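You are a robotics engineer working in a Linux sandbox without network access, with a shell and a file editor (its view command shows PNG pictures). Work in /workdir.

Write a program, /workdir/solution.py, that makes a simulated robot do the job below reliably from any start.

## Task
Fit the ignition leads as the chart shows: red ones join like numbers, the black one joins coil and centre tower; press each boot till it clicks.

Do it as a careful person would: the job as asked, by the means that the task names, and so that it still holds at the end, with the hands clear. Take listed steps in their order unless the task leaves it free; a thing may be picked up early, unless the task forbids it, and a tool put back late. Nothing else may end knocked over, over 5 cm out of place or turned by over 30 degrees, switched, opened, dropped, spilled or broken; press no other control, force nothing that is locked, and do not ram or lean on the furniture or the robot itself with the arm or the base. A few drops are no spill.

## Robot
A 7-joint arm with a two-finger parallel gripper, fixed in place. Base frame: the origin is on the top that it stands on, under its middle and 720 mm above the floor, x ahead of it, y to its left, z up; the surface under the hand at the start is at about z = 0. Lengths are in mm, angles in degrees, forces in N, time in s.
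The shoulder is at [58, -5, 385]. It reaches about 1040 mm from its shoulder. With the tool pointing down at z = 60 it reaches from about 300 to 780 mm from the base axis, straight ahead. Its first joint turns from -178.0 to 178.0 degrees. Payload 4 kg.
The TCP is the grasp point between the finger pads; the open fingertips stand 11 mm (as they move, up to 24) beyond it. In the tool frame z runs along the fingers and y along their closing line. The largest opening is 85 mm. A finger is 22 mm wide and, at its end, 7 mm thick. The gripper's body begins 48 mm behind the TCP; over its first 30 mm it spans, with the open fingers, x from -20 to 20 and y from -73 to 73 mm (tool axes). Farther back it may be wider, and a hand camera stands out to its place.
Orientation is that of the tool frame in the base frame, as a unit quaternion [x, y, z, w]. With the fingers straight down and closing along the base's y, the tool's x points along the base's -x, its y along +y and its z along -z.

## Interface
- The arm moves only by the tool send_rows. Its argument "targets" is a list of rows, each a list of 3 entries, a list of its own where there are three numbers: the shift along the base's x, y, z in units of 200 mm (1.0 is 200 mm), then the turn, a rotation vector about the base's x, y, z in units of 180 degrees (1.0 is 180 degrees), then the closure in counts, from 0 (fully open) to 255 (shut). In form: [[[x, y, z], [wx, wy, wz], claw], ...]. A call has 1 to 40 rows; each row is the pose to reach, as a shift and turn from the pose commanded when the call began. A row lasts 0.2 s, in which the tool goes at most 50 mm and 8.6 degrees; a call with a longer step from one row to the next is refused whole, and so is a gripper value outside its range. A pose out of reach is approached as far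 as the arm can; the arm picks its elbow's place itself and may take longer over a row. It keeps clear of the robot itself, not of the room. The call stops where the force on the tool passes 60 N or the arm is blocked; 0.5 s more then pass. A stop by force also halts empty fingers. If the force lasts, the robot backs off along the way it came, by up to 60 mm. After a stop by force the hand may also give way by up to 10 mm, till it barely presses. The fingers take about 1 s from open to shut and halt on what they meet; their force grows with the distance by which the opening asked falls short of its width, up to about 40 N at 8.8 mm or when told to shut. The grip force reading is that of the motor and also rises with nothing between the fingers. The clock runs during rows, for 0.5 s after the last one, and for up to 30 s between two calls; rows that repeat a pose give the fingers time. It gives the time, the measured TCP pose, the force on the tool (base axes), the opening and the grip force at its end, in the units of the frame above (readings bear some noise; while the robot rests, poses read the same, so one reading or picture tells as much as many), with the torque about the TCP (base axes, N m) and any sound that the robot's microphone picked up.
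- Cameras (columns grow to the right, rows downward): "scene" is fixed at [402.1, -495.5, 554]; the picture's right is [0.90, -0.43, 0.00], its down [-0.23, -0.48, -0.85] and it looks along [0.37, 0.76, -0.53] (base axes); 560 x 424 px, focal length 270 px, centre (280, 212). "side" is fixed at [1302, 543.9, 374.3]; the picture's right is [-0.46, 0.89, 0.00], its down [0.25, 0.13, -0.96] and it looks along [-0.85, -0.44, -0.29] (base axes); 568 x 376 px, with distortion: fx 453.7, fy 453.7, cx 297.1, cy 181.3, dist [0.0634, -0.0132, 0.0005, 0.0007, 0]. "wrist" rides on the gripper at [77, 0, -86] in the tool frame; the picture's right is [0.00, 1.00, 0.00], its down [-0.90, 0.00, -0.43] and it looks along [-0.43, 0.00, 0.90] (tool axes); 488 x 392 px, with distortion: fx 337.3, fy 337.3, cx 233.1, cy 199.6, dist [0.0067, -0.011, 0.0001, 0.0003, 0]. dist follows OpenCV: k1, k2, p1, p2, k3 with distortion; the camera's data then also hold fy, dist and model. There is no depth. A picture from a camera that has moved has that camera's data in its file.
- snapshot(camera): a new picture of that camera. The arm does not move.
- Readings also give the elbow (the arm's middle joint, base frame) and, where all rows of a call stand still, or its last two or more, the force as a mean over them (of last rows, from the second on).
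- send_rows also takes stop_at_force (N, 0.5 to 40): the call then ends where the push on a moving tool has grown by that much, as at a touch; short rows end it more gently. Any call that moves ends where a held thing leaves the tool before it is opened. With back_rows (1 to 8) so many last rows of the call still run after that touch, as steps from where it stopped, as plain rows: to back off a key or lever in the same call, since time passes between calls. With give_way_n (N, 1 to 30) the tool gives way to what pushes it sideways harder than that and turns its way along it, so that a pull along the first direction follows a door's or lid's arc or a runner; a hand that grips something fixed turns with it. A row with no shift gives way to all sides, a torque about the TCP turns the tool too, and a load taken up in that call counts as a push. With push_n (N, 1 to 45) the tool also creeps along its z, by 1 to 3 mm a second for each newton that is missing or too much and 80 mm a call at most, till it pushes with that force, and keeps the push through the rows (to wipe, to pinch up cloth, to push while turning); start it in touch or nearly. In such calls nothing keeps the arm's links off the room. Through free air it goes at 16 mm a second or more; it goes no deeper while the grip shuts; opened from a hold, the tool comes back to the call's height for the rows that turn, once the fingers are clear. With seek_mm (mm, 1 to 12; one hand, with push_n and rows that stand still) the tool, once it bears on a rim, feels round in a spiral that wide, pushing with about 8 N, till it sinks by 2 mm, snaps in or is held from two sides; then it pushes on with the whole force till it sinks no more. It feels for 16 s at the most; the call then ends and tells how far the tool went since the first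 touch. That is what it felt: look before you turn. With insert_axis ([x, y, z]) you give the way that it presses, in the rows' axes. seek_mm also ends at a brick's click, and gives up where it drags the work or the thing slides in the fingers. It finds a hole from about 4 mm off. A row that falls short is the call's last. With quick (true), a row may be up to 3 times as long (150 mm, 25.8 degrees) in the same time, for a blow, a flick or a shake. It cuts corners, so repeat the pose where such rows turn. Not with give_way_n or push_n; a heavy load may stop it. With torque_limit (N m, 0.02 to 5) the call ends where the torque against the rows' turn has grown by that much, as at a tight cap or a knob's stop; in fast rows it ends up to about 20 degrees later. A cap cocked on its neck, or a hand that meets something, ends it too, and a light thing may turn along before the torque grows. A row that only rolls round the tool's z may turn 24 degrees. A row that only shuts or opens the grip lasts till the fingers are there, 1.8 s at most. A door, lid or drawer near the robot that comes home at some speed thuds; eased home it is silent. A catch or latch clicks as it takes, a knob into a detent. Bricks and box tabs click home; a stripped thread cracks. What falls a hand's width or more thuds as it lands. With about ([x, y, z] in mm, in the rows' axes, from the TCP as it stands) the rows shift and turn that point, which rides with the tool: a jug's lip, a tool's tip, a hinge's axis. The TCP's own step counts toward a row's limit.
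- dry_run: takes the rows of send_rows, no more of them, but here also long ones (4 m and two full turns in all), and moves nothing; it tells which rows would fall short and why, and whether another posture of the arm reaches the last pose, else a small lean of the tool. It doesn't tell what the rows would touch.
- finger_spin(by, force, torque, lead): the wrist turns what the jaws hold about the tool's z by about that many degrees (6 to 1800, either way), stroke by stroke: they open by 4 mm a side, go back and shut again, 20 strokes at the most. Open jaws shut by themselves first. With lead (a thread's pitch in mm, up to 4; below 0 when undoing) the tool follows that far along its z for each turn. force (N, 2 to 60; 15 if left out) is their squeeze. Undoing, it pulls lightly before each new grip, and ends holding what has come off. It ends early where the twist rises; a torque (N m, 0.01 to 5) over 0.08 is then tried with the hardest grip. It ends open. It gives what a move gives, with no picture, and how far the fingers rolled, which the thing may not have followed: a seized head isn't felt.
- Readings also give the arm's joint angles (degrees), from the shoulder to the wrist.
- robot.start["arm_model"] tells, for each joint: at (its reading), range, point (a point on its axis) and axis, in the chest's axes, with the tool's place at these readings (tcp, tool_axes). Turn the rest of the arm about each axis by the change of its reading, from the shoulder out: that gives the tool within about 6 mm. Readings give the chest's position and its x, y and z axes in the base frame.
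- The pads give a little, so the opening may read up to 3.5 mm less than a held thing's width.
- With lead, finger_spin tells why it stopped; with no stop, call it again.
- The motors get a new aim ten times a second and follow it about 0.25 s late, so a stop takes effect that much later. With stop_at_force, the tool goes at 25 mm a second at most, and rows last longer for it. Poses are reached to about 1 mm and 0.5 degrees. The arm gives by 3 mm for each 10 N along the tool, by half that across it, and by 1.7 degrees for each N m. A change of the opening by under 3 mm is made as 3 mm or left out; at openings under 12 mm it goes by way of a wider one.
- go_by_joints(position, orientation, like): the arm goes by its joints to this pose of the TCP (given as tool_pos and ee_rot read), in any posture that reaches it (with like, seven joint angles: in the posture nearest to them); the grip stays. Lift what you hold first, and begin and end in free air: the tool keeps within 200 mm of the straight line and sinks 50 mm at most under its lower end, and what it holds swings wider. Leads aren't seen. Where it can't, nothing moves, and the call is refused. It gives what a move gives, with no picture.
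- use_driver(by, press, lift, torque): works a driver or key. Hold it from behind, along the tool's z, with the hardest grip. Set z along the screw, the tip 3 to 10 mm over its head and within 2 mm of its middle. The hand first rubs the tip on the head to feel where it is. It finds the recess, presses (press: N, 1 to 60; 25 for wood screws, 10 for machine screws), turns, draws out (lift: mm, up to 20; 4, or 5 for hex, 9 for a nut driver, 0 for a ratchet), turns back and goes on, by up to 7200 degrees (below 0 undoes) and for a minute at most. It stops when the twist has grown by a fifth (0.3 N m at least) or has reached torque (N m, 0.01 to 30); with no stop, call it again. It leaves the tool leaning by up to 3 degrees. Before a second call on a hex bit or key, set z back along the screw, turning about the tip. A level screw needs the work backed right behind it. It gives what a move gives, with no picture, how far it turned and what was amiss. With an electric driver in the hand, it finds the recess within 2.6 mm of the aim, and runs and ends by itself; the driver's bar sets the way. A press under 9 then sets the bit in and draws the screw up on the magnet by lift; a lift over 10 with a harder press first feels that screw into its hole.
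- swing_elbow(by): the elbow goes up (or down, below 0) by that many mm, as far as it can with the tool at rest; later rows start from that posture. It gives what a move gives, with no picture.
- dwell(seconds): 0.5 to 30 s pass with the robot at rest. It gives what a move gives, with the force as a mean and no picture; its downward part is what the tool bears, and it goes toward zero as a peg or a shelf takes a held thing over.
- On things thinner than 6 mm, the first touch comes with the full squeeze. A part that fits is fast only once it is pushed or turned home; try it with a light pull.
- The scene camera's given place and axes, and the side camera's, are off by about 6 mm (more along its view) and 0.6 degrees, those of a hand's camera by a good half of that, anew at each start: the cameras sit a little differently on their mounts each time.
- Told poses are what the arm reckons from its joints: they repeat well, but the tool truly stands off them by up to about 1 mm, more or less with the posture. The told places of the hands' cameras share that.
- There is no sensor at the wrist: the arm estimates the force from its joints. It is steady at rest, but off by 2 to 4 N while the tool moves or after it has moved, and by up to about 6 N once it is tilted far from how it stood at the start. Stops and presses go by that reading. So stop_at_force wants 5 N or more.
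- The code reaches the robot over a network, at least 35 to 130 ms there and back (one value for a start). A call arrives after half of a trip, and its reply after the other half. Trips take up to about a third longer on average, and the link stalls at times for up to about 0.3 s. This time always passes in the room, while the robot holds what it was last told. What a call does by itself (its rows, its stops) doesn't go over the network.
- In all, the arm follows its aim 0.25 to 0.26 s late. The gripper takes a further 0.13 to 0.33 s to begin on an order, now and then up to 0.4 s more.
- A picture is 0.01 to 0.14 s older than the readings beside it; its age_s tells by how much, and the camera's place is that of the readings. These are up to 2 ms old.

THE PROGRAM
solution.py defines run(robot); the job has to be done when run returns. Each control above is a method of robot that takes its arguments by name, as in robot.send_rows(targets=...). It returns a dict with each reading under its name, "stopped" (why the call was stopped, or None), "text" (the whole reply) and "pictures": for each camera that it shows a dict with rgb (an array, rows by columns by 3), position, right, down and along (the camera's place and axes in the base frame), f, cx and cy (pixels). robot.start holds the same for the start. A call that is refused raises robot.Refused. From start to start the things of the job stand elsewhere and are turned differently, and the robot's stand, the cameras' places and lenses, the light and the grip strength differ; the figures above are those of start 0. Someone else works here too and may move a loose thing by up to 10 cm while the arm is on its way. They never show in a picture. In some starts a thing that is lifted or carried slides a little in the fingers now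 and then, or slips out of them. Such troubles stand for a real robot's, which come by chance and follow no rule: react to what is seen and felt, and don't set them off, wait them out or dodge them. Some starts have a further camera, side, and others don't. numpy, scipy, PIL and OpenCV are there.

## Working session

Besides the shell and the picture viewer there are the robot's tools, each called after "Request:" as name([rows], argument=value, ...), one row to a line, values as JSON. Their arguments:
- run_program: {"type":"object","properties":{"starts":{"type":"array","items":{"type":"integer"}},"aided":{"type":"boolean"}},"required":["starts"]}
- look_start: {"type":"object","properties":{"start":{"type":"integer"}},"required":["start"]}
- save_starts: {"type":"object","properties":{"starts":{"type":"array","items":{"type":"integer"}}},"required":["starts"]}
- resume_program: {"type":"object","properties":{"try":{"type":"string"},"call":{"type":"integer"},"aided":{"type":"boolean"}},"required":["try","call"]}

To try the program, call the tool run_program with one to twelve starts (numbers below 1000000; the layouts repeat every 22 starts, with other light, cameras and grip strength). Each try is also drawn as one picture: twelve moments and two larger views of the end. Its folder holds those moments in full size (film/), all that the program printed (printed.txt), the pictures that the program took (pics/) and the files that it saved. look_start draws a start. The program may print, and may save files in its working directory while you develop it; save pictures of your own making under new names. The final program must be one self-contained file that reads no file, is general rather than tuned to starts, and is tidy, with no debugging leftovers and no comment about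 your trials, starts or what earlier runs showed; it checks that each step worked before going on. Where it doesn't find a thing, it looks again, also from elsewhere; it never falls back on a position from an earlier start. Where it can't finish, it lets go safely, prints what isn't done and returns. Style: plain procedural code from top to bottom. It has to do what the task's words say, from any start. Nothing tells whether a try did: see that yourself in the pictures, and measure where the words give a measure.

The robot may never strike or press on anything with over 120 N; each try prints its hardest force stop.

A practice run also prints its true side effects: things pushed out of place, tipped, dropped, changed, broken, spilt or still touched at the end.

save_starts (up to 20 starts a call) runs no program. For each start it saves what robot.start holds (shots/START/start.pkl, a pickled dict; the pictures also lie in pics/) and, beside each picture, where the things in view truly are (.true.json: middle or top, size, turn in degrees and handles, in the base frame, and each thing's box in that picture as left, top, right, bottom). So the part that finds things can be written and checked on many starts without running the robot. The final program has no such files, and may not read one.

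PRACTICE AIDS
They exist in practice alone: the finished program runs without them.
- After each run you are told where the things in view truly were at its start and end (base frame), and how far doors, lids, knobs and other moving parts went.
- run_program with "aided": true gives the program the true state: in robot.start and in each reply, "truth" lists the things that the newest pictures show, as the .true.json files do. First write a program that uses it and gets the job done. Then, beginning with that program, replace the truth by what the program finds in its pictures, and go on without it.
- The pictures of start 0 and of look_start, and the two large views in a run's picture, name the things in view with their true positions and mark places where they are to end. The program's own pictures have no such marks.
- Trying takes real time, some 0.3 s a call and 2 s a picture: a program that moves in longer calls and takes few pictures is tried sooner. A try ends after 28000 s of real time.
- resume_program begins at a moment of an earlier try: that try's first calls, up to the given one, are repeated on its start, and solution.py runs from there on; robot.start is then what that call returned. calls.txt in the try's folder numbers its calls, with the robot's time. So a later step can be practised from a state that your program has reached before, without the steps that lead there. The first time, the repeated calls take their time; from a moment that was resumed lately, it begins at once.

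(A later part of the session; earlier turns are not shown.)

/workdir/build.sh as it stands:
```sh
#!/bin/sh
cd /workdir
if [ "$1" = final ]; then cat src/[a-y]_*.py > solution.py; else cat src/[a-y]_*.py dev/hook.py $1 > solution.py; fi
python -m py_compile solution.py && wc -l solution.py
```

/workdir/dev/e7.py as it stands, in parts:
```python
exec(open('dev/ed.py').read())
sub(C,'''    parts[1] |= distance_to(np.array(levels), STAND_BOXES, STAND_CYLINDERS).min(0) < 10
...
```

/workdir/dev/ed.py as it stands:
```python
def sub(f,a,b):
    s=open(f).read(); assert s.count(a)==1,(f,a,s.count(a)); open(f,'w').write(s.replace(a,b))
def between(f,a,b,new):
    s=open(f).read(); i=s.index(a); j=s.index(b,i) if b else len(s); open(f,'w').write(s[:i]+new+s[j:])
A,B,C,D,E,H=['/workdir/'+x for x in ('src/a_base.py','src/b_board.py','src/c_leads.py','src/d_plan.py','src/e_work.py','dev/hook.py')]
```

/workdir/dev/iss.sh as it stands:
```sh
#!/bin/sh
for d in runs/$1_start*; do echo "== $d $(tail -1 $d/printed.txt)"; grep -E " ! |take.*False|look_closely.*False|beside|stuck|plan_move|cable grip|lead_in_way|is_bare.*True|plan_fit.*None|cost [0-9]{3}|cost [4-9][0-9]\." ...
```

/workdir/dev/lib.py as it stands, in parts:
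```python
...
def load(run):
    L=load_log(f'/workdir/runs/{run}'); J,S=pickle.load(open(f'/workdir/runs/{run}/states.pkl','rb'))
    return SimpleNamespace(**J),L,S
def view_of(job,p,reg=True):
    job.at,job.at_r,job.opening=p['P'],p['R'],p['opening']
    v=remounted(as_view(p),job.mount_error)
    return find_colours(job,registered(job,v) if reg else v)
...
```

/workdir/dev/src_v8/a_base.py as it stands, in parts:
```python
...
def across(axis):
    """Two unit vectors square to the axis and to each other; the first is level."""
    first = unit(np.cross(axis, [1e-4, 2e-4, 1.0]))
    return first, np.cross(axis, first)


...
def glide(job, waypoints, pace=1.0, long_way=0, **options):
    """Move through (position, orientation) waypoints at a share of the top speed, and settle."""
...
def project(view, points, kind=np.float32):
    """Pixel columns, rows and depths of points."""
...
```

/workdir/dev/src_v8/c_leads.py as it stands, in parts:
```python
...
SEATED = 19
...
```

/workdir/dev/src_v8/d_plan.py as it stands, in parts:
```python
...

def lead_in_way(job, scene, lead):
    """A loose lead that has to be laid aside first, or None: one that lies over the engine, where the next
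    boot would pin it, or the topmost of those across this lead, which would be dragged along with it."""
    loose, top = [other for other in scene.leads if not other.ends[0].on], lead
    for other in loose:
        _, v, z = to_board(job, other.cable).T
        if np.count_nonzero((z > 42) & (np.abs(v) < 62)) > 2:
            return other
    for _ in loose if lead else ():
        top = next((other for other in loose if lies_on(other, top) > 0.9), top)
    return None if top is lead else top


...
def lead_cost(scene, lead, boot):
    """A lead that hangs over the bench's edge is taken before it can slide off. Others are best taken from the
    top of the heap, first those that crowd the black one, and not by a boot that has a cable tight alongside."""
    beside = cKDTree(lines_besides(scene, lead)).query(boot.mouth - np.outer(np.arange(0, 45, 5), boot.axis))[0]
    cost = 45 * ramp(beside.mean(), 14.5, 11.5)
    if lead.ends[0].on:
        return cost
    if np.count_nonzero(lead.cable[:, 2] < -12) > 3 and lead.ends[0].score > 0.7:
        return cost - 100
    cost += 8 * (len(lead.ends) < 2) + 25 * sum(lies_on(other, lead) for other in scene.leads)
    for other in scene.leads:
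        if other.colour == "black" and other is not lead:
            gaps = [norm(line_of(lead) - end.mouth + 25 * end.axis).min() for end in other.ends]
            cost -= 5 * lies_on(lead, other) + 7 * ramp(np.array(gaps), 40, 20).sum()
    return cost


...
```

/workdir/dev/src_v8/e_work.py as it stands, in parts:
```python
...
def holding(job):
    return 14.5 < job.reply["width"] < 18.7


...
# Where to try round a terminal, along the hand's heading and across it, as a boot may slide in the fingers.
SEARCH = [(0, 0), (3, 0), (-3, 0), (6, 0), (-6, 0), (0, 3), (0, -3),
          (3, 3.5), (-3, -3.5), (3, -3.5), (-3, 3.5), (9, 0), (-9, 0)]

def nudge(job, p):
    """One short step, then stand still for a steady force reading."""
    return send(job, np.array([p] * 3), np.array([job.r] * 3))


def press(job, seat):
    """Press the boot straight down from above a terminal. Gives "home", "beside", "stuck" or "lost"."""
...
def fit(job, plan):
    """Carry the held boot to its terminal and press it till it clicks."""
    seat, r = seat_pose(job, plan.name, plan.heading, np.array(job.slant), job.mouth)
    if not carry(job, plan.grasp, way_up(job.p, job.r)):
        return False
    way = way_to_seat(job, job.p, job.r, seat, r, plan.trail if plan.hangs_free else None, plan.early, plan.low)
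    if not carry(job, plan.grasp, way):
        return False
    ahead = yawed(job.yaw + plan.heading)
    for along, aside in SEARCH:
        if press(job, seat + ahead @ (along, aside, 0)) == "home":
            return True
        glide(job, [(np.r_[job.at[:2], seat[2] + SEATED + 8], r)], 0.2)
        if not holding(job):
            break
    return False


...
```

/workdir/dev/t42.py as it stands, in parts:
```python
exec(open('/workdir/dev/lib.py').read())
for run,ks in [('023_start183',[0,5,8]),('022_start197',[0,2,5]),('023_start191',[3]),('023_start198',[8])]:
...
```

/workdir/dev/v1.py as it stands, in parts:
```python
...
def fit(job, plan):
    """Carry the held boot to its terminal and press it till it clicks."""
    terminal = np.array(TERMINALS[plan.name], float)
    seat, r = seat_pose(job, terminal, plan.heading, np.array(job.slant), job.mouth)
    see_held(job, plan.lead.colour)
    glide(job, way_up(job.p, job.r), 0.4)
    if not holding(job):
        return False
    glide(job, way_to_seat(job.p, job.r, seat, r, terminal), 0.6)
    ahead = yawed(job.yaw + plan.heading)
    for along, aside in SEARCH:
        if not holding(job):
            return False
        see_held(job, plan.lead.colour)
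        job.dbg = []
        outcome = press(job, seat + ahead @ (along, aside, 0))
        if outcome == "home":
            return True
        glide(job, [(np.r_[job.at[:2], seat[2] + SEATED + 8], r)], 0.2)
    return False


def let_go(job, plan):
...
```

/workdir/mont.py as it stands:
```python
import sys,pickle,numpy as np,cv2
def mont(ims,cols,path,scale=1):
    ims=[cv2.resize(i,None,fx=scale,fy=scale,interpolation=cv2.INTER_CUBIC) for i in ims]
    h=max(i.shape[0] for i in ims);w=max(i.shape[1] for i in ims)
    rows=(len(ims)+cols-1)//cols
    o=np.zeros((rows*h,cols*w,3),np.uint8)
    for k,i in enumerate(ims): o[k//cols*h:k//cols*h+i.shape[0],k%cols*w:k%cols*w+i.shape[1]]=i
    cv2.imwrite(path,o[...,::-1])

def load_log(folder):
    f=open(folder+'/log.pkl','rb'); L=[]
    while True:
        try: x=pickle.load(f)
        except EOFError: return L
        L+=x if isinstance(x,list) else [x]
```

```bash
cd /workdir && sh dev/iss.sh 024 170 | awk '/^==/ {skip=($2 ~ /218/)} !skip'
```

```text
== runs/024_start204 fitted 10 misses 2 time 1561.0 link room 138
 431.1 press [pic 47] beside -5.6:-2,-5,13
 436.9 press [pic 48] beside -0.3:-1,1,6 1.3:-1,0,12
 441.7 press [pic 49] beside -5.5:0,-3,14
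 447.7 press [pic 50] beside 0.4:0,-1,5 1.2:0,-4,11
 464.6 press [pic 51] stuck 2.3:0,-1,4 6.5:-1,0,2 11.1:1,0,1 13.9:1,-1,2 14.2:0,-3,9 14.4:0,-3,17 14.5:0,-5,23 18.1:0,-6,27 18.3:0,-4,35 18.5:0,-5,43 20.8:0,-6,45
 471.4 press [pic 52] beside 0.7:1,2,6 2.2:2,2,10
 477.2 press [pic 53] beside 0.8:-1,0,7 2.3:-3,-2,10
 483.0 press [pic 54] beside 0.6:2,-3,5 2.1:2,-2,9
 488.9 press [pic 55] beside -1.1:0,-2,8 -0.5:-3,-7,16
 494.5 press [pic 56] beside -1.3:-2,-2,9
 500.4 press [pic 57] beside -1.0:-1,-2,8 0.1:0,-1,13
 505.2 press [pic 58] beside -4.2:0,-2,13
 523.2 press [pic 59] stuck 2.8:0,-1,-1 7.3:0,-1,-1 10.6:-1,0,-1 15.2:0,0,0 18.1:0,0,0 19.5:-2,0,5 20.5:-1,-3,11 20.6:0,-4,17 20.7:0,-5,26 20.9:0,-5,34 20.8:-1,-7,42 23.1
 830.5 press [pic 83] beside -3.9:-3,-1,8 -0.9:-3,-4,10
 836.5 press [pic 84] beside -4.0:-3,-1,8 -1.8:-2,-2,11
 858.7 press [pic 85] stuck 3.2:0,0,1 5.0:0,-2,5 6.9:0,-4,7 9.6:-1,-7,9 14.8:0,-6,9 14.9:0,-6,11 15.2:-1,-7,16 15.8:-1,-8,22 17.9:-1,-4,24 18.6:-1,-4,27 31.3:0,-6,25 32.0
 867.7 press [pic 86] beside 1.4:0,0,2 2.8:0,-3,7 4.4:0,-4,10
 882.1 press [pic 87] beside 4.0:0,1,0 7.5:0,1,0 11.4:0,0,1 14.7:0,0,2 17.0:2,-2,4 20.7:0,-2,6 22.8:1,-5,8 26.9:1,-4,6 28.6:1,-4,9
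 905.5 press [pic 88] stuck 3.5:0,0,2 7.2:0,1,3 8.3:1,-2,5 10.0:1,-2,9 12.1:1,-4,12 14.1:2,-6,14 19.9:2,-6,11 22.7:2,-9,13 23.9:2,-7,17 25.8:0,-5,20 26.9:0,-5,23 27.1:-1,
 921.1 press [pic 89] beside 3.7:0,0,0 7.2:0,-3,0 11.2:0,-1,0 12.9:1,-2,1 14.5:1,-3,4 19.1:2,-3,5 19.7:0,-6,10 23.6:1,-7,8 28.4:2,-8,8
 944.5 press [pic 90] stuck 3.6:0,0,0 7.3:0,-1,2 8.5:-1,-1,4 10.1:-1,-2,7 11.4:-1,-2,10 13.3:0,-5,12 15.6:0,-6,16 23.4:1,-7,13 23.6:0,-7,16 23.7:-1,-7,21 29.0:0,-7,24 30.
 958.6 press [pic 91] beside 3.2:0,0,0 6.9:1,0,0 11.5:0,1,0 15.5:0,0,0 19.3:0,-1,1 21.1:0,-2,3 22.7:-1,-4,8 28.1:-1,-5,5
 974.6 press [pic 92] beside 3.6:0,0,0 7.4:0,1,0 11.0:0,-1,1 11.9:-2,-2,5 13.0:-1,-4,9 14.8:-3,-7,14 16.9:-3,-7,16 25.2:0,-8,11 26.3:0,-9,13 31.1:0,-8,14
 989.4 press [pic 93] beside 3.3:2,0,0 7.2:3,-1,-1 11.0:1,0,-1 15.3:1,0,-1 19.3:1,-1,-1 22.0:1,-3,1 24.8:2,-4,4 27.4:1,-4,4 31.1:2,-5,6
 998.6 press [pic 94] beside 3.6:1,-1,0 4.2:0,-3,2 6.0:0,-5,5 7.6:0,-6,9
1012.0 press [pic 95] beside 3.8:0,0,0 7.7:0,0,0 11.9:0,1,1 15.3:0,0,2 19.3:0,1,1 23.4:0,0,0 27.5:0,0,0 31.4:0,0,2
== runs/024_start205 fitted 10 misses 2 time 1141.0 link room 111
 134.5 plan_fit [pic 18] tower 4 mouth [ 191. -258.    7.] slant 45 roll -20 depth 6.5 open 30 head 50 trail -171 e00 long 0 grasp 34.6 cost 43.5
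 149.7 plan_fit [pic 21] tower 4 mouth [ 191. -258.    7.] slant 45 roll -0 depth 6.5 open 30 head 50 trail -171 e00 long 0 grasp 33.8 cost 42.6
 149.7 plan_move [pic 21] cost 5.0 red grip [  46. -140.  149.] z [-0.1  0.7 -0.7] end [  58. -125.  160.] tail [ 154. -233.   39.]
 172.6   cable grip w 5.6 [pic 22]
 441.7   ! stopped in row 2: FORCE [] [-0.1  0.3  2.6] [-12.   60.4  10.5 101.3 -14.8  55.8 104.2] [ 138.8 -145.7   45.2]
 441.7 take [pic 45] False w 31.2 miss [ 12.4   1.2 -12.7] held [ 9.2 -0.  34. ] 44.9
 468.2 plan_fit [pic 49] tower 3 mouth [ 163. -129.    7.] slant 35 roll -36 depth 6.5 open 30 head 60 trail -172 e00 long 0 grasp 33.1 cost 51.9
== runs/024_start213 fitted 10 misses 1 time 1304.2 link room 88
 577.2 press [pic 54] beside -2.9:-1,-1,4 -0.0:-1,-2,6 3.3:0,-3,8 6.3:0,-3,9
 583.3 press [pic 55] beside -3.1:0,-1,6 -0.7:0,-2,9
 604.4 press [pic 56] stuck 3.0:0,0,0 6.0:1,0,1 8.8:1,-1,3 10.3:1,-3,6 10.5:0,-3,10 10.6:-1,-4,15 10.8:-1,-4,20 11.3:-2,-5,25 13.5:-2,-4,27 14.7:-1,-3,29 17.5:-2,-4,31 18
 612.9 press [pic 57] beside 1.0:0,-1,3 2.2:0,-2,6 4.2:0,-4,9
 635.6 press [pic 58] stuck 3.3:0,-1,0 6.9:0,-1,1 10.9:0,-1,1 14.9:0,-1,1 19.1:0,-1,1 20.5:0,-1,4 20.6:-1,-3,8 20.7:-2,-4,14 20.8:-2,-4,18 20.7:-2,-4,23 21.0:-2,-5,28 28.
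 659.4 press [pic 59] stuck 2.7:0,0,0 6.4:0,0,0 10.0:0,0,1 10.7:0,-3,6 12.6:0,-3,9 14.5:0,-4,12 21.2:2,-5,11 24.1:3,-5,10 26.7:1,-6,12 28.2:1,-7,16 28.4:0,-7,20 28.5:0,-6
 683.1 press [pic 60] stuck 2.5:0,0,0 6.4:0,1,0 10.0:0,0,2 12.0:1,0,4 13.3:0,-2,8 14.4:0,-4,12 15.5:-1,-5,16 23.5:2,-7,11 24.0:0,-8,15 25.1:-1,-9,20 28.7:1,-8,19 28.8:-2,
 707.0 press [pic 61] stuck 2.7:0,0,0 6.7:-1,0,1 7.3:0,0,4 8.4:-1,-2,8 10.1:-1,-3,12 11.9:0,-3,14 13.9:0,-5,16 20.9:1,-5,17 23.1:1,-6,16 24.9:1,-7,19 27.3:1,-6,21 28.9:0,
 722.6 press [pic 62] beside 2.4:0,0,0 6.8:1,0,0 10.8:0,0,1 14.9:1,0,1 18.4:0,-1,3 18.7:-1,-3,7 24.7:0,-5,5 26.3:-1,-6,8 28.7:-2,-7,10
 745.8 press [pic 63] stuck 2.8:0,1,0 6.8:0,1,0 9.0:0,0,2 9.6:0,-2,7 11.2:-2,-3,11 12.3:-2,-4,14 13.4:-3,-6,18 16.3:-1,-6,19 26.2:0,-9,14 26.6:0,-9,18 27.2:0,-7,21 29.2:-
 761.2 press [pic 64] beside 3.3:0,0,0 6.8:0,0,1 10.7:0,0,0 14.6:0,0,0 18.2:0,-1,1 20.1:0,-3,4 23.1:0,-3,6 26.9:1,-3,6 29.3:0,-4,9
 769.3 press [pic 65] beside 1.4:0,0,4 2.4:0,0,7 4.1:0,-3,11
 782.8 press [pic 66] beside 3.2:1,-2,0 6.9:1,-2,0 10.6:1,-2,0 14.4:1,-1,0 19.2:1,-1,1 22.9:1,0,2 27.0:1,0,2 31.0:1,-1,3
== runs/024_start215 fitted 10 misses 1 time 1073.0 link room 115
 268.7   ! stopped in row 2: the held thing left the tool [] [ 1.   2.3 -0.8] [ -8.   69.   21.   82.1 -53.7  -9.7  15.2] [-328.6 -165.    55.8]
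== runs/024_start216 fitted 10 misses 1 time 1055.8 link room 119
 446.0 take [pic 44] False w 31.3 miss [ 1.3 -0.9 -3.4] held [ 5.4  0.  35.2] 55.3
== runs/024_start220 fitted 10 misses 1 time 1105.8 link room 132
 173.5 take [pic 21] False w 0.0 miss [0.5 1.6 1.3] held [11.   0.  32.5] 35.2
== runs/024_start232 fitted 10 misses 3 time 1232.8 link room 104
  79.8   ! stopped in row 5: the held thing left the tool ['heard: thud'] [-1.   0.9 -0.8] [ 26.5  49.5  14.7 100.8 -41.3   8.   25.8] [-216.5 -260.2  109.6]
 105.7 lead_in_way [pic 17] red [array([-371., -213.,    8.]), array([151., -65.,  16.])]
 105.7 plan_move [pic 17] cost 4.2 red grip [ -10. -146.   27.] z [ 0.1  0.  -1. ] end [ -29. -210.   36.] tail [106. -85.  19.]
 132.0   ! stopped in row 5: FORCE [] [1.  0.6 3.3] [ 20.9  53.5  20.4 114.2 -39.   24.2  49.7] [ -11.2 -145.2   30.6]
 135.0   cable grip w 6.1 [pic 18]
 517.4   ! stopped in row 4: FORCE [] [ 2.   0.  -0.7] [ 28.4  66.1  15.4  99.1 -11.8  61.1  92.7] [ 125.4 -175.1   36.1]
 517.4 take [pic 51] False w 30.3 miss [ 1.5 -0.5 -5.2] held [ 9.4  0.  33.4] 45.0
 639.3 plan_fit [pic 63] centre tower mouth [202. -91.   8.] slant 35 roll -12 depth 4.5 open 30 head 110 trail -165 e11 long 0 grasp 15.2 cost 76.7
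== runs/024_start240 fitted 10 misses 4 time 1513.1 link room 108
  56.1 lead_in_way [pic 13] red [array([-514., -187.,    8.]), array([  25., -279.,   25.])]
  56.1 plan_move [pic 13] cost 8.1 red grip [-299. -192.   25.] z [-0.6  0.1 -0.8] end [-116. -106.   31.] tail [ -17. -259.   22.]
  85.6   ! stopped in row 5: FORCE [] [ 0.7 -0.6 -0.1] [  4.1  75.4  33.8  73.4 -15.4   7.8 -38.1] [-300.9 -193.6   25.3]
  88.6   cable grip w 5.9 [pic 14]
 104.3   ! stopped in row 3: FORCE [] [1.  1.1 1.1] [  6.6  62.7  24.  120.2 -11.8 -31.  -34.4] [-114.8 -106.6   42.5]
 149.4 lead_in_way [pic 21] red [array([-364.,  -89.,    8.]), array([ 100., -350.,  -51.])]
 149.4 plan_move [pic 21] cost 0.0 red grip [-118. -217.   26.] z [ 0.1 -0.  -1. ] end [ -35. -150.   36.] tail [  69. -326.  -11.]
 176.7   ! stopped in row 5: FORCE [] [-1.8  1.   3.2] [ -5.3  66.8  21.   69.2 -30.8  51.7 -43. ] [-119.6 -219.2   29.9]
 179.7   cable grip w 5.9 [pic 22]
 244.1 lead_in_way [pic 32] red [array([-306., -117.,    8.]), array([ 158., -338.,  -17.])]
 244.1 plan_move [pic 32] cost 0.6 red grip [ -30. -155.   25.] z [ 0.1 -0.1 -1. ] end [ -65. -110.   36.] tail [ 130. -303.    5.]
 271.7   ! stopped in row 5: FORCE [] [ 1.  -1.6  3.8] [ -7.9  58.7  16.4  92.4 -32.9  39.5 -28. ] [ -32.  -155.1   29.6]
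 274.7   cable grip w 5.9 [pic 33]
1099.5 plan_fit [pic 120] plug 2 mouth [  22. -331.  -51.] slant 15 roll -15 depth 6.5 open 30 head 120 trail -4 e00 long 0 grasp 647.2 cost 981.3
1264.8   ! stopped in row 4: the held thing left the tool [] [-0.9 -1.9 -1.6] [-25.9  67.8 -30.4  86.2   2.5  68.  140.6] [ 177.2 -201.1   88.6]
== runs/024_start241 fitted 10 misses 3 time 1155.7 link room 125
 225.1 lead_in_way [pic 26] red [array([ 227., -246.,    8.]), array([-302.,  -94.,    8.])]
 225.1 plan_move [pic 26] cost 9.4 red grip [ -34. -146.   29.] z [ 0. -0. -1.] end [ -65. -220.   36.] tail [-248. -104.    9.]
 250.0   ! stopped in row 5: FORCE [] [-1.5 -1.   1.8] [36.7 55.9  4.3 97.9 -8.8 23.9  2.9] [ -33.8 -144.6   29.2]
 252.9   cable grip w 6.4 [pic 27]
 598.7   ! stopped in row 2: the held thing left the tool [] [-0.2  2.  -2.8] [ 18.1  59.2  12.1 110.1 -50.2  75.2 -48.2] [-213.   -27.1  140.3]
 598.7 take [pic 56] False w 0.0 miss [-0.1  0.3 -0.2] held [16.8 -0.  28.4] 25.0
1025.9   ! stopped in row 2: the held thing left the tool [] [-0.1  0.8 -1. ] [ 31.1  51.3  -6.9  98.4  -1.2  21.1 -24.3] [   8.2 -106.6   75.3]
== runs/024_start254 fitted 10 misses 4 time 1358.0 link room 97
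 176.3   ! stopped in row 3: FORCE [] [-0.6  0.5  1.1] [ 41.6  60.1  12.2 117.6  -6.4  41.9  87.4] [ 193.3 -183.4   42.8]
 176.3 take [pic 21] False w 24.1 miss [  8.2   1.2 -14.9] held [12.9  0.  31.8] 34.9
 204.2 plan_fit [pic 25] tower 4 mouth [ 218. -168.    8.] slant 45 roll -45 depth 6.5 open 23 head 40 trail -171 e00 long 0 grasp 22.3 cost 49.8
 218.0 plan_fit [pic 28] tower 4 mouth [ 219. -168.    7.] slant 55 roll -19 depth 6.5 open 23 head 40 trail -171 e00 long 0 grasp 19.3 cost 46.6
 218.0 plan_move [pic 28] cost 6.5 red grip [ 76. -72. 159.] z [ 0.1  0.8 -0.6] end [  50. -121.  170.] tail [ 188. -145.   39.]
 243.2   cable grip w 5.6 [pic 29]
 497.0 plan_fit [pic 52] tower 3 mouth [183. -73.   7.] slant 35 roll -34 depth 6.5 open 30 head 50 trail -172 e00 long 0 grasp 22.3 cost 42.5
 545.4   ! stopped in row 3: FORCE [] [ 2.5 -1.4  4.3] [ 12.9  53.5   6.1 128.7  12.2  23.6 113.8] [166.1 -85.   45. ]
 545.4 take [pic 58] False w 30.5 miss [ 8.3  1.2 -8.4] held [ 8.8 -0.  33.9] 45.2
 570.8 plan_fit [pic 62] tower 3 mouth [183. -74.   7.] slant 45 roll -40 depth 6.5 open 30 head 50 trail -172 e00 long 0 grasp 42.2 cost 59.7
 583.1 plan_fit [pic 65] tower 3 mouth [183. -74.   7.] slant 45 roll -40 depth 6.5 open 30 head 50 trail -172 e00 long 0 grasp 39.0 cost 53.3
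 583.1 plan_move [pic 65] cost 5.0 red grip [ 50. -29. 134.] z [-0.2  0.9 -0.5] end [   3. -149.  147.] tail [150. -61.  42.]
 607.8   ! stopped in row 5: FORCE [] [-0.9 -1.4  1.1] [ 71.3  74.6  48.7 127.8  14.7  23.3 -92.7] [ 52.4 -29.4 132.5]
 610.8   cable grip w 5.6 [pic 66]
 767.9 plan_fit [pic 81] centre tower mouth [202. -92.   8.] slant 25 roll -12 depth 4.5 open 30 head 70 trail -165 e11 long 0 grasp 35.0 cost 156.0
== runs/024_start263 fitted 10 misses 1 time 1054.8 link room 119
 236.1 lead_in_way [pic 26] red [array([ 227., -246.,    8.]), array([-302.,  -94.,    8.])]
 236.1 plan_move [pic 26] cost 9.3 red grip [  -1. -155.   30.] z [ 0.1 -0.  -1. ] end [ -33. -220.   36.] tail [-253. -103.    8.]
 263.5   cable grip w 6.0 [pic 27]
```

```bash
cd /workdir && cut -c1-200 runs/024_start204/dev.txt | awk '{t=$1+0; if ($1 ~ /^[0-9]/) T=t; if ((T>400&&T<560)||(T>790&&T<870)) print}' | grep -E "above|take|look_c|put_back"; echo; cut -c1-200 runs/024_start213/dev.txt | awk '{t=$1+0; if ($1 ~ /^[0-9]/) T=t; if ((T>510&&T<660)) print}'| grep -E "above|take|look_c|put_back|plan_fit"; export OMP_NUM_THREADS=1; cat dev/show.py | head -30; python dev/show.py runs/024_start218 "[7,10,14,15,18,24]" 3 0.9
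```

```text
 401.3 look_closely [pic 46, cpu 0.4] True score 0.81 moved [-0.7 -0.  -0.1] open 30 err [ 0.4 -0.4 -1.5] tilt 90 true 88
 409.2 take [pic 46, cpu 0.0] True w 16.5 miss [-0.4 -0.3  0.1] held [11.   0.  33.3] 34.8
 426.9   above [pic 47]  w 16.5 true-model centre [16.4  0.3 -6. ] tilt 23
 432.3   above [pic 48]  w 16.5 true-model centre [16.2 -0.3 -5.9] tilt 23
 438.1   above [pic 49]  w 16.5 true-model centre [17.2 -0.1 -6.2] tilt 23
 442.9   above [pic 50]  w 16.5 true-model centre [16.5  0.3 -6.1] tilt 23
 448.9   above [pic 51]  w 16.5 true-model centre [16.7 -0.2 -6.5] tilt 23
 466.6   above [pic 52]  w 16.8 true-model centre [15.4 -0.1 -8.1] tilt 35
 472.6   above [pic 53]  w 16.8 true-model centre [15.6 -0.2 -8.5] tilt 35
 478.4   above [pic 54]  w 16.8 true-model centre [15.9 -0.1 -8.9] tilt 35
 484.2   above [pic 55]  w 16.8 true-model centre [15.8 -0.2 -8.4] tilt 35
 490.1   above [pic 56]  w 16.8 true-model centre [15.8 -0.3 -8.5] tilt 35
 495.6   above [pic 57]  w 16.8 true-model centre [15.2 -0.4 -8.3] tilt 35
 501.5   above [pic 58]  w 16.8 true-model centre [14.7  0.2 -8.4] tilt 35
 506.4   above [pic 59]  w 16.8 true-model centre [14.1 -0.2 -9. ] tilt 28
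 549.1 put_back [pic 59, cpu 0.0] 
 797.6 look_closely [pic 82, cpu 0.3] True score 0.54 moved [-0.5 -2.  -1.8] open 30 err [ 0.5 -0.   0.1] tilt 38 true 36
 804.3 take [pic 82, cpu 0.0] True w 17.7 miss [ 0.  -0.2 -0.1] held [16.6  0.  28.9] 25.1
 825.5   above [pic 83]  w 17.7 true-model centre [17.8 -0.5  3.8] tilt 9
 831.6   above [pic 84]  w 16.8 true-model centre [18.4  0.6  2.4] tilt 20
 837.6   above [pic 85]  w 16.8 true-model centre [17.6 -0.3  0.7] tilt 31
 861.1   above [pic 86]  w 16.8 true-model centre [14.6 -0.6 -3.3] tilt 42
 869.1   above [pic 87]  w 16.8 true-model centre [14.3  0.3 -2.6] tilt 42

 514.4 plan_fit [pic 50, cpu 0.3] coil mouth [-218.  -13.  109.] slant 35 roll 21 depth 6.5 open 30 head 70 trail 180 e00 long 0 grasp 1.4 cost 3.8
 541.6 look_closely [pic 53, cpu 0.5] True score 0.91 moved [ 1.4  0.4 -0.5] open 30 err [ 1.7  1.3 -0.5] tilt 37 true 37
 548.4 take [pic 53, cpu 0.0] True w 17.7 miss [-0.6  1.1 -0. ] held [13.3 -0.  31.7] 35.0
 569.9   above [pic 54]  w 17.7 true-model centre [20.6 -0.   4.3] tilt 7
 578.6   above [pic 55]  w 17.3 true-model centre [20.   0.   3.8] tilt 17
 584.5   above [pic 56]  w 17.3 true-model centre [20.4  0.3  3.5] tilt 18
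 606.8   above [pic 57]  w 16.3 true-model centre [14.8  0.5 -1.6] tilt 30
 614.3   above [pic 58]  w 16.3 true-model centre [14.8 -0.1 -1.9] tilt 30
 638.0   above [pic 59]  w 16.3 true-model centre [16.1  0.1 -3.1] tilt 39
import sys; sys.path[:0]=['dev','.']
from mont import *
L=load_log(sys.argv[1])
ids=eval(sys.argv[2]) if len(sys.argv)>2 else range(len(L))
ims=[]
for k in ids:
    im=L[k]['rgb'].copy(); cv2.putText(im,str(k),(4,18),0,.6,(255,255,255),2); ims.append(im)
mont(ims,int(sys.argv[3]) if len(sys.argv)>3 else 4,'m.png',float(sys.argv[4]) if len(sys.argv)>4 else .85)
```

View /workdir/m.png

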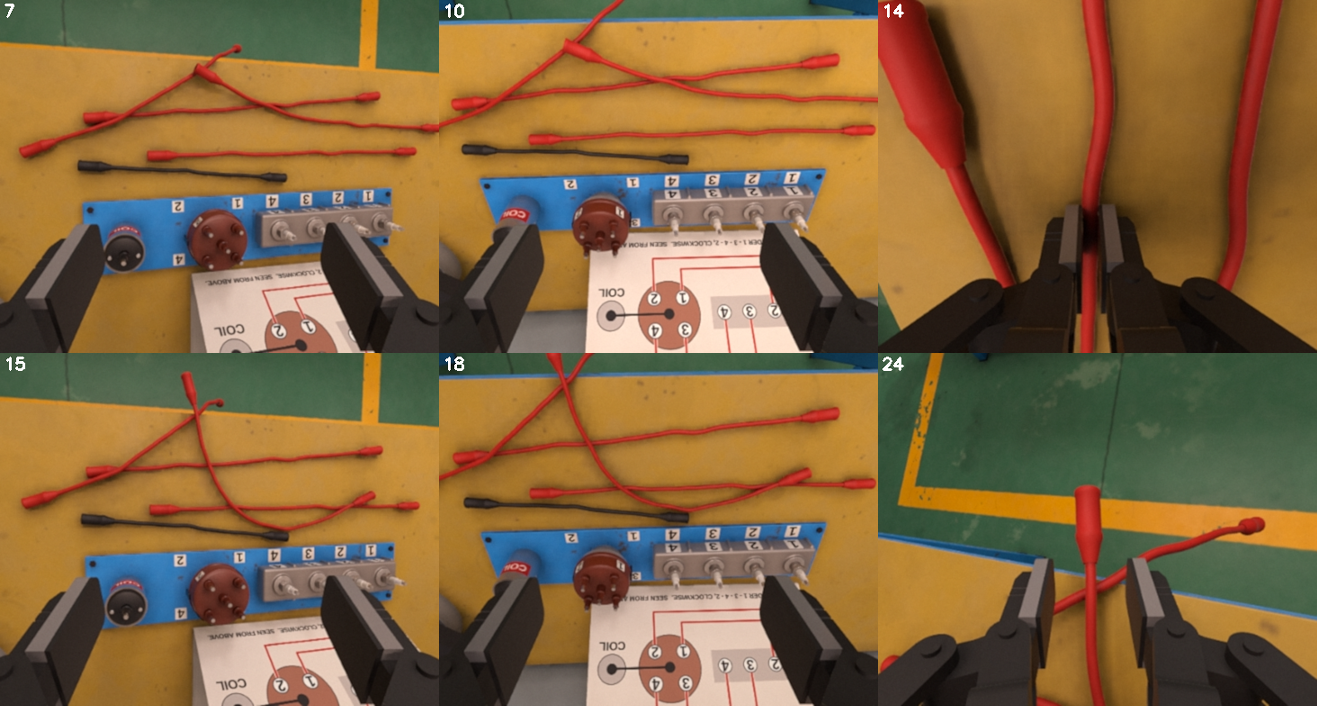

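```bash
cd /workdir && export OMP_NUM_THREADS=1 OPENBLAS_NUM_THREADS=1 && cat > dev/t43.py <<'EOF'
exec(open('/workdir/dev/lib.py').read())
ims=[]
for run,pics in eval(sys.argv[1]):
    job,L,S=load(run)
    H={s['pic']:s for s in S if s['kind']=='held'}
    for k in pics:
        if k<0: k=sorted(H)[-k-1]
        s=H[k]; v=view_of(job,L[k],False); a=np.radians(s['slant'])
        mouth=L[k]['P']+L[k]['R']@s['mouth']; axis=L[k]['R']@np.array([np.cos(a),0,np.sin(a)])
        im=v.rgb.copy(); f,g=across(axis)
        c,r,_=project(v,np.array([mouth+8.5*(np.cos(t)*f+np.sin(t)*g) for t in np.arange(0,6.3,0.3)]))
        for x,y in zip(c,r): cv2.circle(im,(int(x),int(y)),1,(0,255,0),-1)
        im=im[90:392,110:370].copy(); cv2.putText(im,run[-3:]+' %d'%k,(4,18),0,.6,(255,255,255),2); ims.append(im)
mont(ims,5,'/workdir/m.png',1.0)
EOF
python dev/t43.py "[('024_start204',[47,83,-1,-2,-3]),('024_start213',[54,-1,-2,-5,-20]),('024_start215',[-1,-2,-5,-6,-8])]"
```

```text
(no output)
```

View /workdir/m.png

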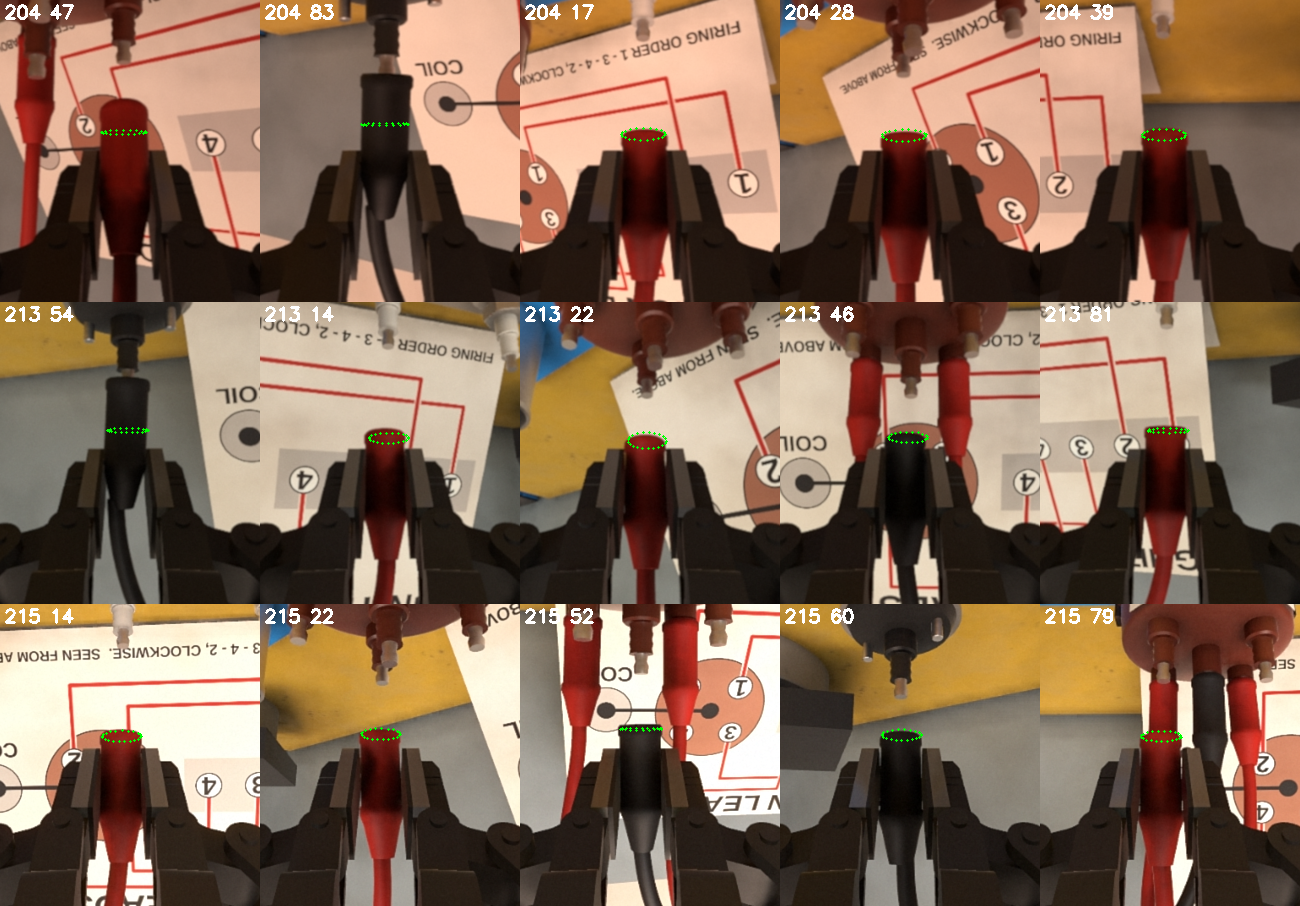

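```bash
cd /workdir && python - <<'EOF'
import glob,re,collections
tot=0
for f in sorted(glob.glob('runs/0[12]*_start*/dev.txt')):
    seq=[];off=''
    for l in open(f):
        if ' above ' in l and not seq: off=l.split('centre')[-1].strip() if 'centre' in l else ''
        m=re.search(r'press \[.*?\] (\w+) (\S*)',l)
        if m: seq.append(m[1][0]+(m[2].split(':')[0] if len(seq)==0 else ''))
        if seq and (seq[-1][0]=='h' or 'put_back' in l or 'read_scene' in l):
            tot+=1
            if len(seq)>1 or seq[0][0]!='h': print(f[5:-8],' '.join(seq),off)
            seq=[]
print(tot)
EOF
```

```text
014_start0 b-0.8 b h [-3.7  0.2  3.2] tilt 5
014_start12 b-2.3 h [ 5.8  0.5 -3.1] tilt 2
014_start12 b-1.2 h [ 1.9 -0.2 -3.2] tilt 1
014_start7 b2.1 b h [ 0.8 -0.2  9.3] tilt 1
016_start20 b1.4 b h [ 0.9 -0.   7.3] tilt 2
016_start6 b-4.9 h [ 6.9  1.  -1.5] tilt 4
017_start9 b1.8 h [3.6 0.4 0.4] tilt 3
019_start64 b-5.4 b h [ 0.7 -0.1  5.9] tilt 3
021_start144 b0.1 b b b b b b b b b b h [ 1.8  0.5 -0.1] tilt 67
021_start145 b0.1 b h [-5.9 -0.1  5.3] tilt 4
021_start153 b-6.2 b h [ 0.7 -0.   6.4] tilt 3
021_start166 b-1.5 b h [-0.8 -0.   3.4] tilt 2
022_start188 b1.4 b h [-5.2  1.   3. ] tilt 3
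022_start195 b-1.1 b h [-1.  -2.2  1.4] tilt 1
022_start210 s0.9 [-6.2  1.1  4.6] tilt 6
023_start190 b1.3 b h [-3.9 -0.7 -0.4] tilt 5
024_start204 b-5.6 b b b s b b b b b b b s [16.4  0.3 -6. ] tilt 23
024_start204 b-3.9 b s b b s b s b b b b b [17.8 -0.5  3.8] tilt 9
024_start213 b-2.9 b s b s s s s b s b b b [20.6 -0.   4.3] tilt 7
1066
```

```bash
cd /workdir && cat > /tmp/e5.py <<'EOF'
exec(open('dev/ed.py').read())
between(E, 'SEARCH = [', '''

def nudge''', '''SEARCH = [(0, 0), (3, 0), (-3, 0), (6, 0), (-6, 0), (0, 3), (0, -3)]
''')
sub(E, '''        if press(job, seat + ahead @ (along, aside, 0)) == "home":
            return True
        glide(job, [(np.r_[job.at[:2], seat[2] + SEATED + 8], r)], 0.2)
        if not holding(job):
            break
''', '''        outcome = press(job, seat + ahead @ (along, aside, 0))
        if outcome == "home":
            return True
        glide(job, [(np.r_[job.at[:2], seat[2] + SEATED + 8], r)], 0.2)
        if outcome != "beside":
            break
''')
sub(D, '''def lead_in_way(job, scene, lead):''', '''def hangs_over(lead):
    """Whether a loose lead hangs over the bench's edge, where only what lies on it may keep it from falling."""
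    return not lead.ends[0].on and lead.ends[0].score > 0.7 and np.count_nonzero(lead.cable[:, 2] < -12) > 3


def lead_in_way(job, scene, lead):''')
sub(D, '''    loose, top = [other for other in scene.leads if not other.ends[0].on], lead
''', '''    if lead and hangs_over(lead):
        return None
    loose, top = [other for other in scene.leads if not other.ends[0].on], lead
''')
sub(D, '''    if np.count_nonzero(lead.cable[:, 2] < -12) > 3 and lead.ends[0].score > 0.7:
''', '''    if hangs_over(lead):
''')
EOF
python /tmp/e5.py; ./build.sh; for d in runs/*_start*; do n=${d##*start}; if [ $((n % 22)) = 20 ] && [ -f $d/dev.txt ]; then echo "== $d $(tail -1 $d/printed.txt)"; grep -E "plan_fit|plan_move|thud|take.*False" $d/dev.txt | head -7 | cut -c1-170; fi; done
```

```text
1586 solution.py
== runs/014_start20 
  31.7 plan_fit [pic 10, cpu 0.6] plug 4 mouth [-449. -139.    8.] slant 35 roll 12 depth 4.5 open 30 head 90 trail -30 long 0 grasp 9.0 cost 15.3
  94.9 plan_fit [pic 17, cpu 0.2] tower 4 mouth [ 179. -173.    6.] slant 55 roll -28 depth 6.5 open 30 head 60 trail -171 long 0 grasp 15.9 cost 21.1
 114.6 take [pic 20, cpu 0.0] False w 0.0 miss [-0.1  0.1  0.5] held [ 4.5 -0.  36.3] 55.3
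 131.8 plan_fit [pic 24, cpu 0.2] tower 4 mouth [ 181. -157.    5.] slant 45 roll -7 depth 6.5 open 30 head 50 trail -171 long 0 grasp 7.1 cost 15.9
 190.1 plan_fit [pic 32, cpu 0.5] plug 3 mouth [-161. -220.    1.] slant 35 roll 0 depth 4.5 open 30 head 100 trail -15 long 0 grasp 17.9 cost 18.5
 200.5 plan_fit [pic 35, cpu 0.5] plug 3 mouth [-161. -220.    8.] slant 45 roll 0 depth 6.5 open 30 head 100 trail -15 long 0 grasp 5.8 cost 6.4
 235.5 plan_fit [pic 42, cpu 0.5] plug 3 mouth [-349. -250.    8.] slant 35 roll 0 depth 6.5 open 30 head 100 trail -26 long 0 grasp 26.1 cost 29.8
== runs/016_start20 fitted 8 misses 14 time 953.5
  33.1 plan_fit [pic 10, cpu 0.5] tower 4 mouth [ 291. -143.    8.] slant 55 roll -12 depth 4.5 open 30 head 130 trail -107 e0 long 0 grasp -79.1 cost -9.1
  90.9   ! None ['heard: thud, thud'] [-0.6  0.8 -1.5] [-41.4  23.9  18.8  69.1 -38.9  95.9 103. ] [-90.8  -0.2 496.2]
  95.3 plan_fit [pic 17, cpu 0.0] None
 111.3 plan_fit [pic 20, cpu 0.0] None
 125.9 plan_fit [pic 24, cpu 0.0] None
 140.7 plan_fit [pic 27, cpu 0.2] plug 4 mouth [-361.   72.    8.] slant 55 roll 0 depth 4.5 open 30 head 80 trail 8 e0 long 0 grasp 214.1 cost 263.9
 153.9 plan_fit [pic 31, cpu 0.0] None
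== runs/018_start20 fitted 10 misses 4 time 856.9
 106.8 plan_fit [pic 3, cpu 0.0] None
 123.4 plan_fit [pic 6, cpu 0.3] plug 4 mouth [-363.   73.    7.] slant 45 roll 10 depth 4.5 open 30 head 90 trail 8 e0 long 0 grasp 350.6 cost 500.8
 137.8 plan_fit [pic 10, cpu 0.0] None
 151.8 plan_fit [pic 13, cpu 0.3] plug 4 mouth [-334.   61.   30.] slant 15 roll -33 depth 4.5 open 30 head 120 trail 8 e0 long 0 grasp 1456.2 cost 1923.5
 204.9 plan_fit [pic 18, cpu 0.2] plug 4 mouth [-254. -224.    7.] slant 45 roll 19 depth 6.5 open 30 head 120 trail 8 e0 long 0 grasp 1.0 cost 3.4
 219.2 plan_fit [pic 21, cpu 0.2] plug 4 mouth [-253. -224.    7.] slant 45 roll 19 depth 6.5 open 30 head 90 trail 8 e0 long 0 grasp 0.2 cost 0.5
 276.7 plan_fit [pic 29, cpu 0.7] plug 3 mouth [-450. -139.    8.] slant 35 roll 12 depth 4.5 open 30 head 100 trail -24 e0 long 0 grasp 7.3 cost 18.7
== runs/019_start42 fitted 10 misses 0 time 663.9
  39.2 plan_fit [pic 10, cpu 0.8] tower 4 mouth [ 292. -143.    8.] slant 35 roll -0 depth 6.5 open 30 head 140 trail -107 e0 long 0 grasp -95.8 cost -10.7
 101.8 plan_fit [pic 17, cpu 0.2] plug 4 mouth [  17. -339.  -46.] slant 45 roll 0 depth 6.5 open 30 head 90 trail 8 e0 long 0 grasp 0.0 cost 0.7
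 164.8 plan_fit [pic 25, cpu 0.6] plug 3 mouth [-449. -138.    8.] slant 35 roll 12 depth 4.5 open 30 head 100 trail -24 e0 long 0 grasp 8.3 cost 17.7
 230.5 plan_fit [pic 32, cpu 0.3] tower 3 mouth [ 141. -170.    7.] slant 45 roll -36 depth 6.5 open 30 head 60 trail -172 e0 long 0 grasp 0.8 cost 17.8
 287.5 plan_fit [pic 40, cpu 0.4] centre tower mouth [-150.  -90.    8.] slant 25 roll 0 depth 6.5 open 30 head 110 trail -145 e0 long 0 grasp 2.0 cost 2.6
 370.6 plan_fit [pic 48, cpu 0.3] coil mouth [-223.  -34.   70.] slant 55 roll 7 depth 6.5 open 30 head 90 trail 180 e0 long 0 grasp 1.6 cost 9.4
 427.9 plan_fit [pic 56, cpu 0.5] tower 2 mouth [  30. -269.    8.] slant 35 roll -0 depth 6.5 open 30 head 100 trail -162 e0 long 0 grasp 1.0 cost 4.3
== runs/019_start64 fitted 10 misses 1 time 683.5
  39.3 plan_fit [pic 10, cpu 0.8] tower 4 mouth [ 291. -143.    8.] slant 25 roll -0 depth 6.5 open 30 head 140 trail -107 e0 long 0 grasp -89.8 cost 3.7
 100.5 plan_fit [pic 17, cpu 0.2] plug 4 mouth [  20. -342.  -47.] slant 45 roll 0 depth 6.5 open 30 head 90 trail 8 e0 long 0 grasp 0.0 cost 0.7
 158.3 plan_fit [pic 25, cpu 0.7] plug 3 mouth [-449. -138.    8.] slant 55 roll 0 depth 6.5 open 30 head 90 trail -24 e0 long 0 grasp 5.0 cost 15.0
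 220.5 plan_fit [pic 33, cpu 0.2] tower 3 mouth [ 144. -166.    7.] slant 45 roll -27 depth 6.5 open 30 head 60 trail -172 e0 long 0 grasp 0.4 cost 21.5
 284.8 plan_fit [pic 43, cpu 0.4] centre tower mouth [-149.  -90.    8.] slant 25 roll 0 depth 6.5 open 30 head 110 trail -145 e0 long 0 grasp 2.0 cost 2.4
 363.8 plan_fit [pic 51, cpu 0.3] coil mouth [-221.  -34.   70.] slant 45 roll 30 depth 6.5 open 30 head 120 trail 180 e0 long 0 grasp 1.5 cost 4.0
 420.8 plan_fit [pic 59, cpu 0.5] tower 2 mouth [  30. -266.    8.] slant 35 roll -0 depth 6.5 open 30 head 90 trail -163 e0 long 0 grasp 7.2 cost 16.0
== runs/021_start152 fitted 10 misses 1 time 687.0
  33.6 plan_fit [pic 10, cpu 0.8] tower 4 mouth [ 290. -143.    8.] slant 35 roll -0 depth 6.5 open 30 head 140 trail -107 e00 long 0 grasp -96.8 cost -14.4
  93.4 plan_fit [pic 17, cpu 0.2] plug 4 mouth [  21. -342.  -48.] slant 45 roll 0 depth 6.5 open 30 head 90 trail 8 e00 long 0 grasp 0.0 cost 0.7
 152.1 plan_fit [pic 25, cpu 0.8] plug 3 mouth [-350. -250.    8.] slant 35 roll 0 depth 6.5 open 30 head 100 trail -26 e00 long 0 grasp 17.0 cost 20.2
 216.2 plan_fit [pic 33, cpu 0.2] tower 3 mouth [ 135. -179.    7.] slant 45 roll -18 depth 6.5 open 30 head 60 trail -172 e00 long 0 grasp 0.2 cost 22.0
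 276.7 plan_fit [pic 41, cpu 0.4] centre tower mouth [ 212. -122.    8.] slant 25 roll -0 depth 6.5 open 30 head 110 trail -165 e01 long 0 grasp 2.9 cost 4.7
 339.0 plan_fit [pic 48, cpu 0.3] coil mouth [-221.  -36.   75.] slant 45 roll 15 depth 6.5 open 30 head 120 trail 180 e00 long 0 grasp 0.2 cost 4.0
 399.3 plan_fit [pic 56, cpu 0.6] tower 2 mouth [ 105. -137.    8.] slant 25 roll -0 depth 6.5 open 30 head 100 trail -166 e00 long 0 grasp 2.6 cost 6.2
== runs/022_start196 fitted 10 misses 6 time 1681.0
  37.0 plan_fit [pic 10, cpu 0.9] tower 4 mouth [ 291. -143.    8.] slant 35 roll -0 depth 6.5 open 30 head 140 trail -107 e00 long 0 grasp -96.9 cost -12.7
  53.8 plan_fit [pic 13, cpu 1.0] tower 4 mouth [ 291. -143.    8.] slant 35 roll -0 depth 6.5 open 30 head 140 trail -107 e00 long 0 grasp -99.0 cost -22.1
  53.8 plan_move [pic 13, cpu 2.0] cost 3.6 red grip [-234. -198.   24.] z [ 0. -0. -1.] end [ -65. -110.   36.] tail [ -25. -256.   22.]
 126.5 plan_fit [pic 18, cpu 0.9] plug 4 mouth [-449. -139.    8.] slant 45 roll 0 depth 6.5 open 30 head 90 trail -30 e00 long 0 grasp 43.0 cost 43.6
 150.0 plan_fit [pic 24, cpu 1.2] tower 4 mouth [ 167. -249.   23.] slant 45 roll -12 depth 6.5 open 30 head 130 trail -152 e00 long 0 grasp 4.8 cost 7.4
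 248.4 plan_fit [pic 32, cpu 0.2] plug 4 mouth [-294. -149.    8.] slant 45 roll 19 depth 6.5 open 30 head 90 trail 8 e00 long 0 grasp 0.7 cost 1.2
 264.4 plan_fit [pic 35, cpu 0.2] plug 4 mouth [-294. -150.    8.] slant 45 roll 18 depth 6.5 open 30 head 90 trail 8 e00 long 0 grasp 0.2 cost 0.8
== runs/024_start218 fitted 8 misses 13 time 1306.8 link room 106
  37.1 plan_fit [pic 10, cpu 0.9] tower 4 mouth [ 291. -143.    8.] slant 35 roll -0 depth 6.5 open 30 head 140 trail -107 e00 long 0 grasp -96.7 cost -12.3
  53.6 plan_fit [pic 13, cpu 0.8] tower 4 mouth [ 291. -143.    8.] slant 35 roll -0 depth 6.5 open 30 head 140 trail -107 e00 long 0 grasp -99.0 cost -22.7
  53.6 plan_move [pic 13, cpu 2.0] cost 4.5 red grip [-265. -197.   24.] z [-0.  0. -1.] end [ -97. -108.   36.] tail [ -16. -259.   22.]
 125.5 plan_fit [pic 18, cpu 0.9] tower 4 mouth [  41. -358.    9.] slant 35 roll 0 depth 6.5 open 30 head 130 trail -152 e00 long 0 grasp -5.5 cost 9.3
 141.7 plan_fit [pic 21, cpu 1.0] tower 4 mouth [  41. -357.    9.] slant 45 roll -24 depth 6.5 open 30 head 130 trail -152 e00 long 0 grasp -6.7 cost -4.9
 184.2   ! None ['heard: thud, thud, thud'] [ 1.7  1.4 -1.1] [-28.2  64.8 -20.1  80.  -33.5  52.   90.7] [  27.7 -330.4  109.4]
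 241.5 plan_fit [pic 29, cpu 0.3] plug 4 mouth [-304. -144.   -9.] slant 55 roll -14 depth 4.5 open 30 head 80 trail 8 e00 long 0 grasp 166.0 cost 169.4
== runs/024_start240 fitted 10 misses 4 time 1513.1 link room 108
  39.1 plan_fit [pic 10, cpu 1.0] tower 4 mouth [ 291. -143.    8.] slant 25 roll -0 depth 6.5 open 30 head 140 trail -107 e00 long 0 grasp -89.4 cost 5.2
  56.1 plan_fit [pic 13, cpu 0.9] tower 4 mouth [ 291. -143.    8.] slant 35 roll -0 depth 6.5 open 30 head 140 trail -107 e00 long 0 grasp -99.0 cost -22.0
  56.1 plan_move [pic 13, cpu 1.9] cost 8.1 red grip [-299. -192.   25.] z [-0.6  0.1 -0.8] end [-116. -106.   31.] tail [ -17. -259.   22.]
 133.2 plan_fit [pic 18, cpu 0.9] tower 4 mouth [ 287. -136.    9.] slant 35 roll -0 depth 6.5 open 30 head 140 trail -108 e00 long 0 grasp -93.9 cost -11.1
 149.4 plan_fit [pic 21, cpu 0.9] tower 4 mouth [ 287. -136.    9.] slant 35 roll -0 depth 6.5 open 30 head 140 trail -108 e00 long 0 grasp -99.0 cost -23.0
 149.4 plan_move [pic 21, cpu 1.8] cost 0.0 red grip [-118. -217.   26.] z [ 0.1 -0.  -1. ] end [ -35. -150.   36.] tail [  69. -326.  -11.]
 218.6 plan_fit [pic 26, cpu 0.8] tower 4 mouth [ 158. -338.  -17.] slant 45 roll -32 depth 6.5 open 30 head 130 trail -156 e00 long 0 grasp -2.2 cost 6.3
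```

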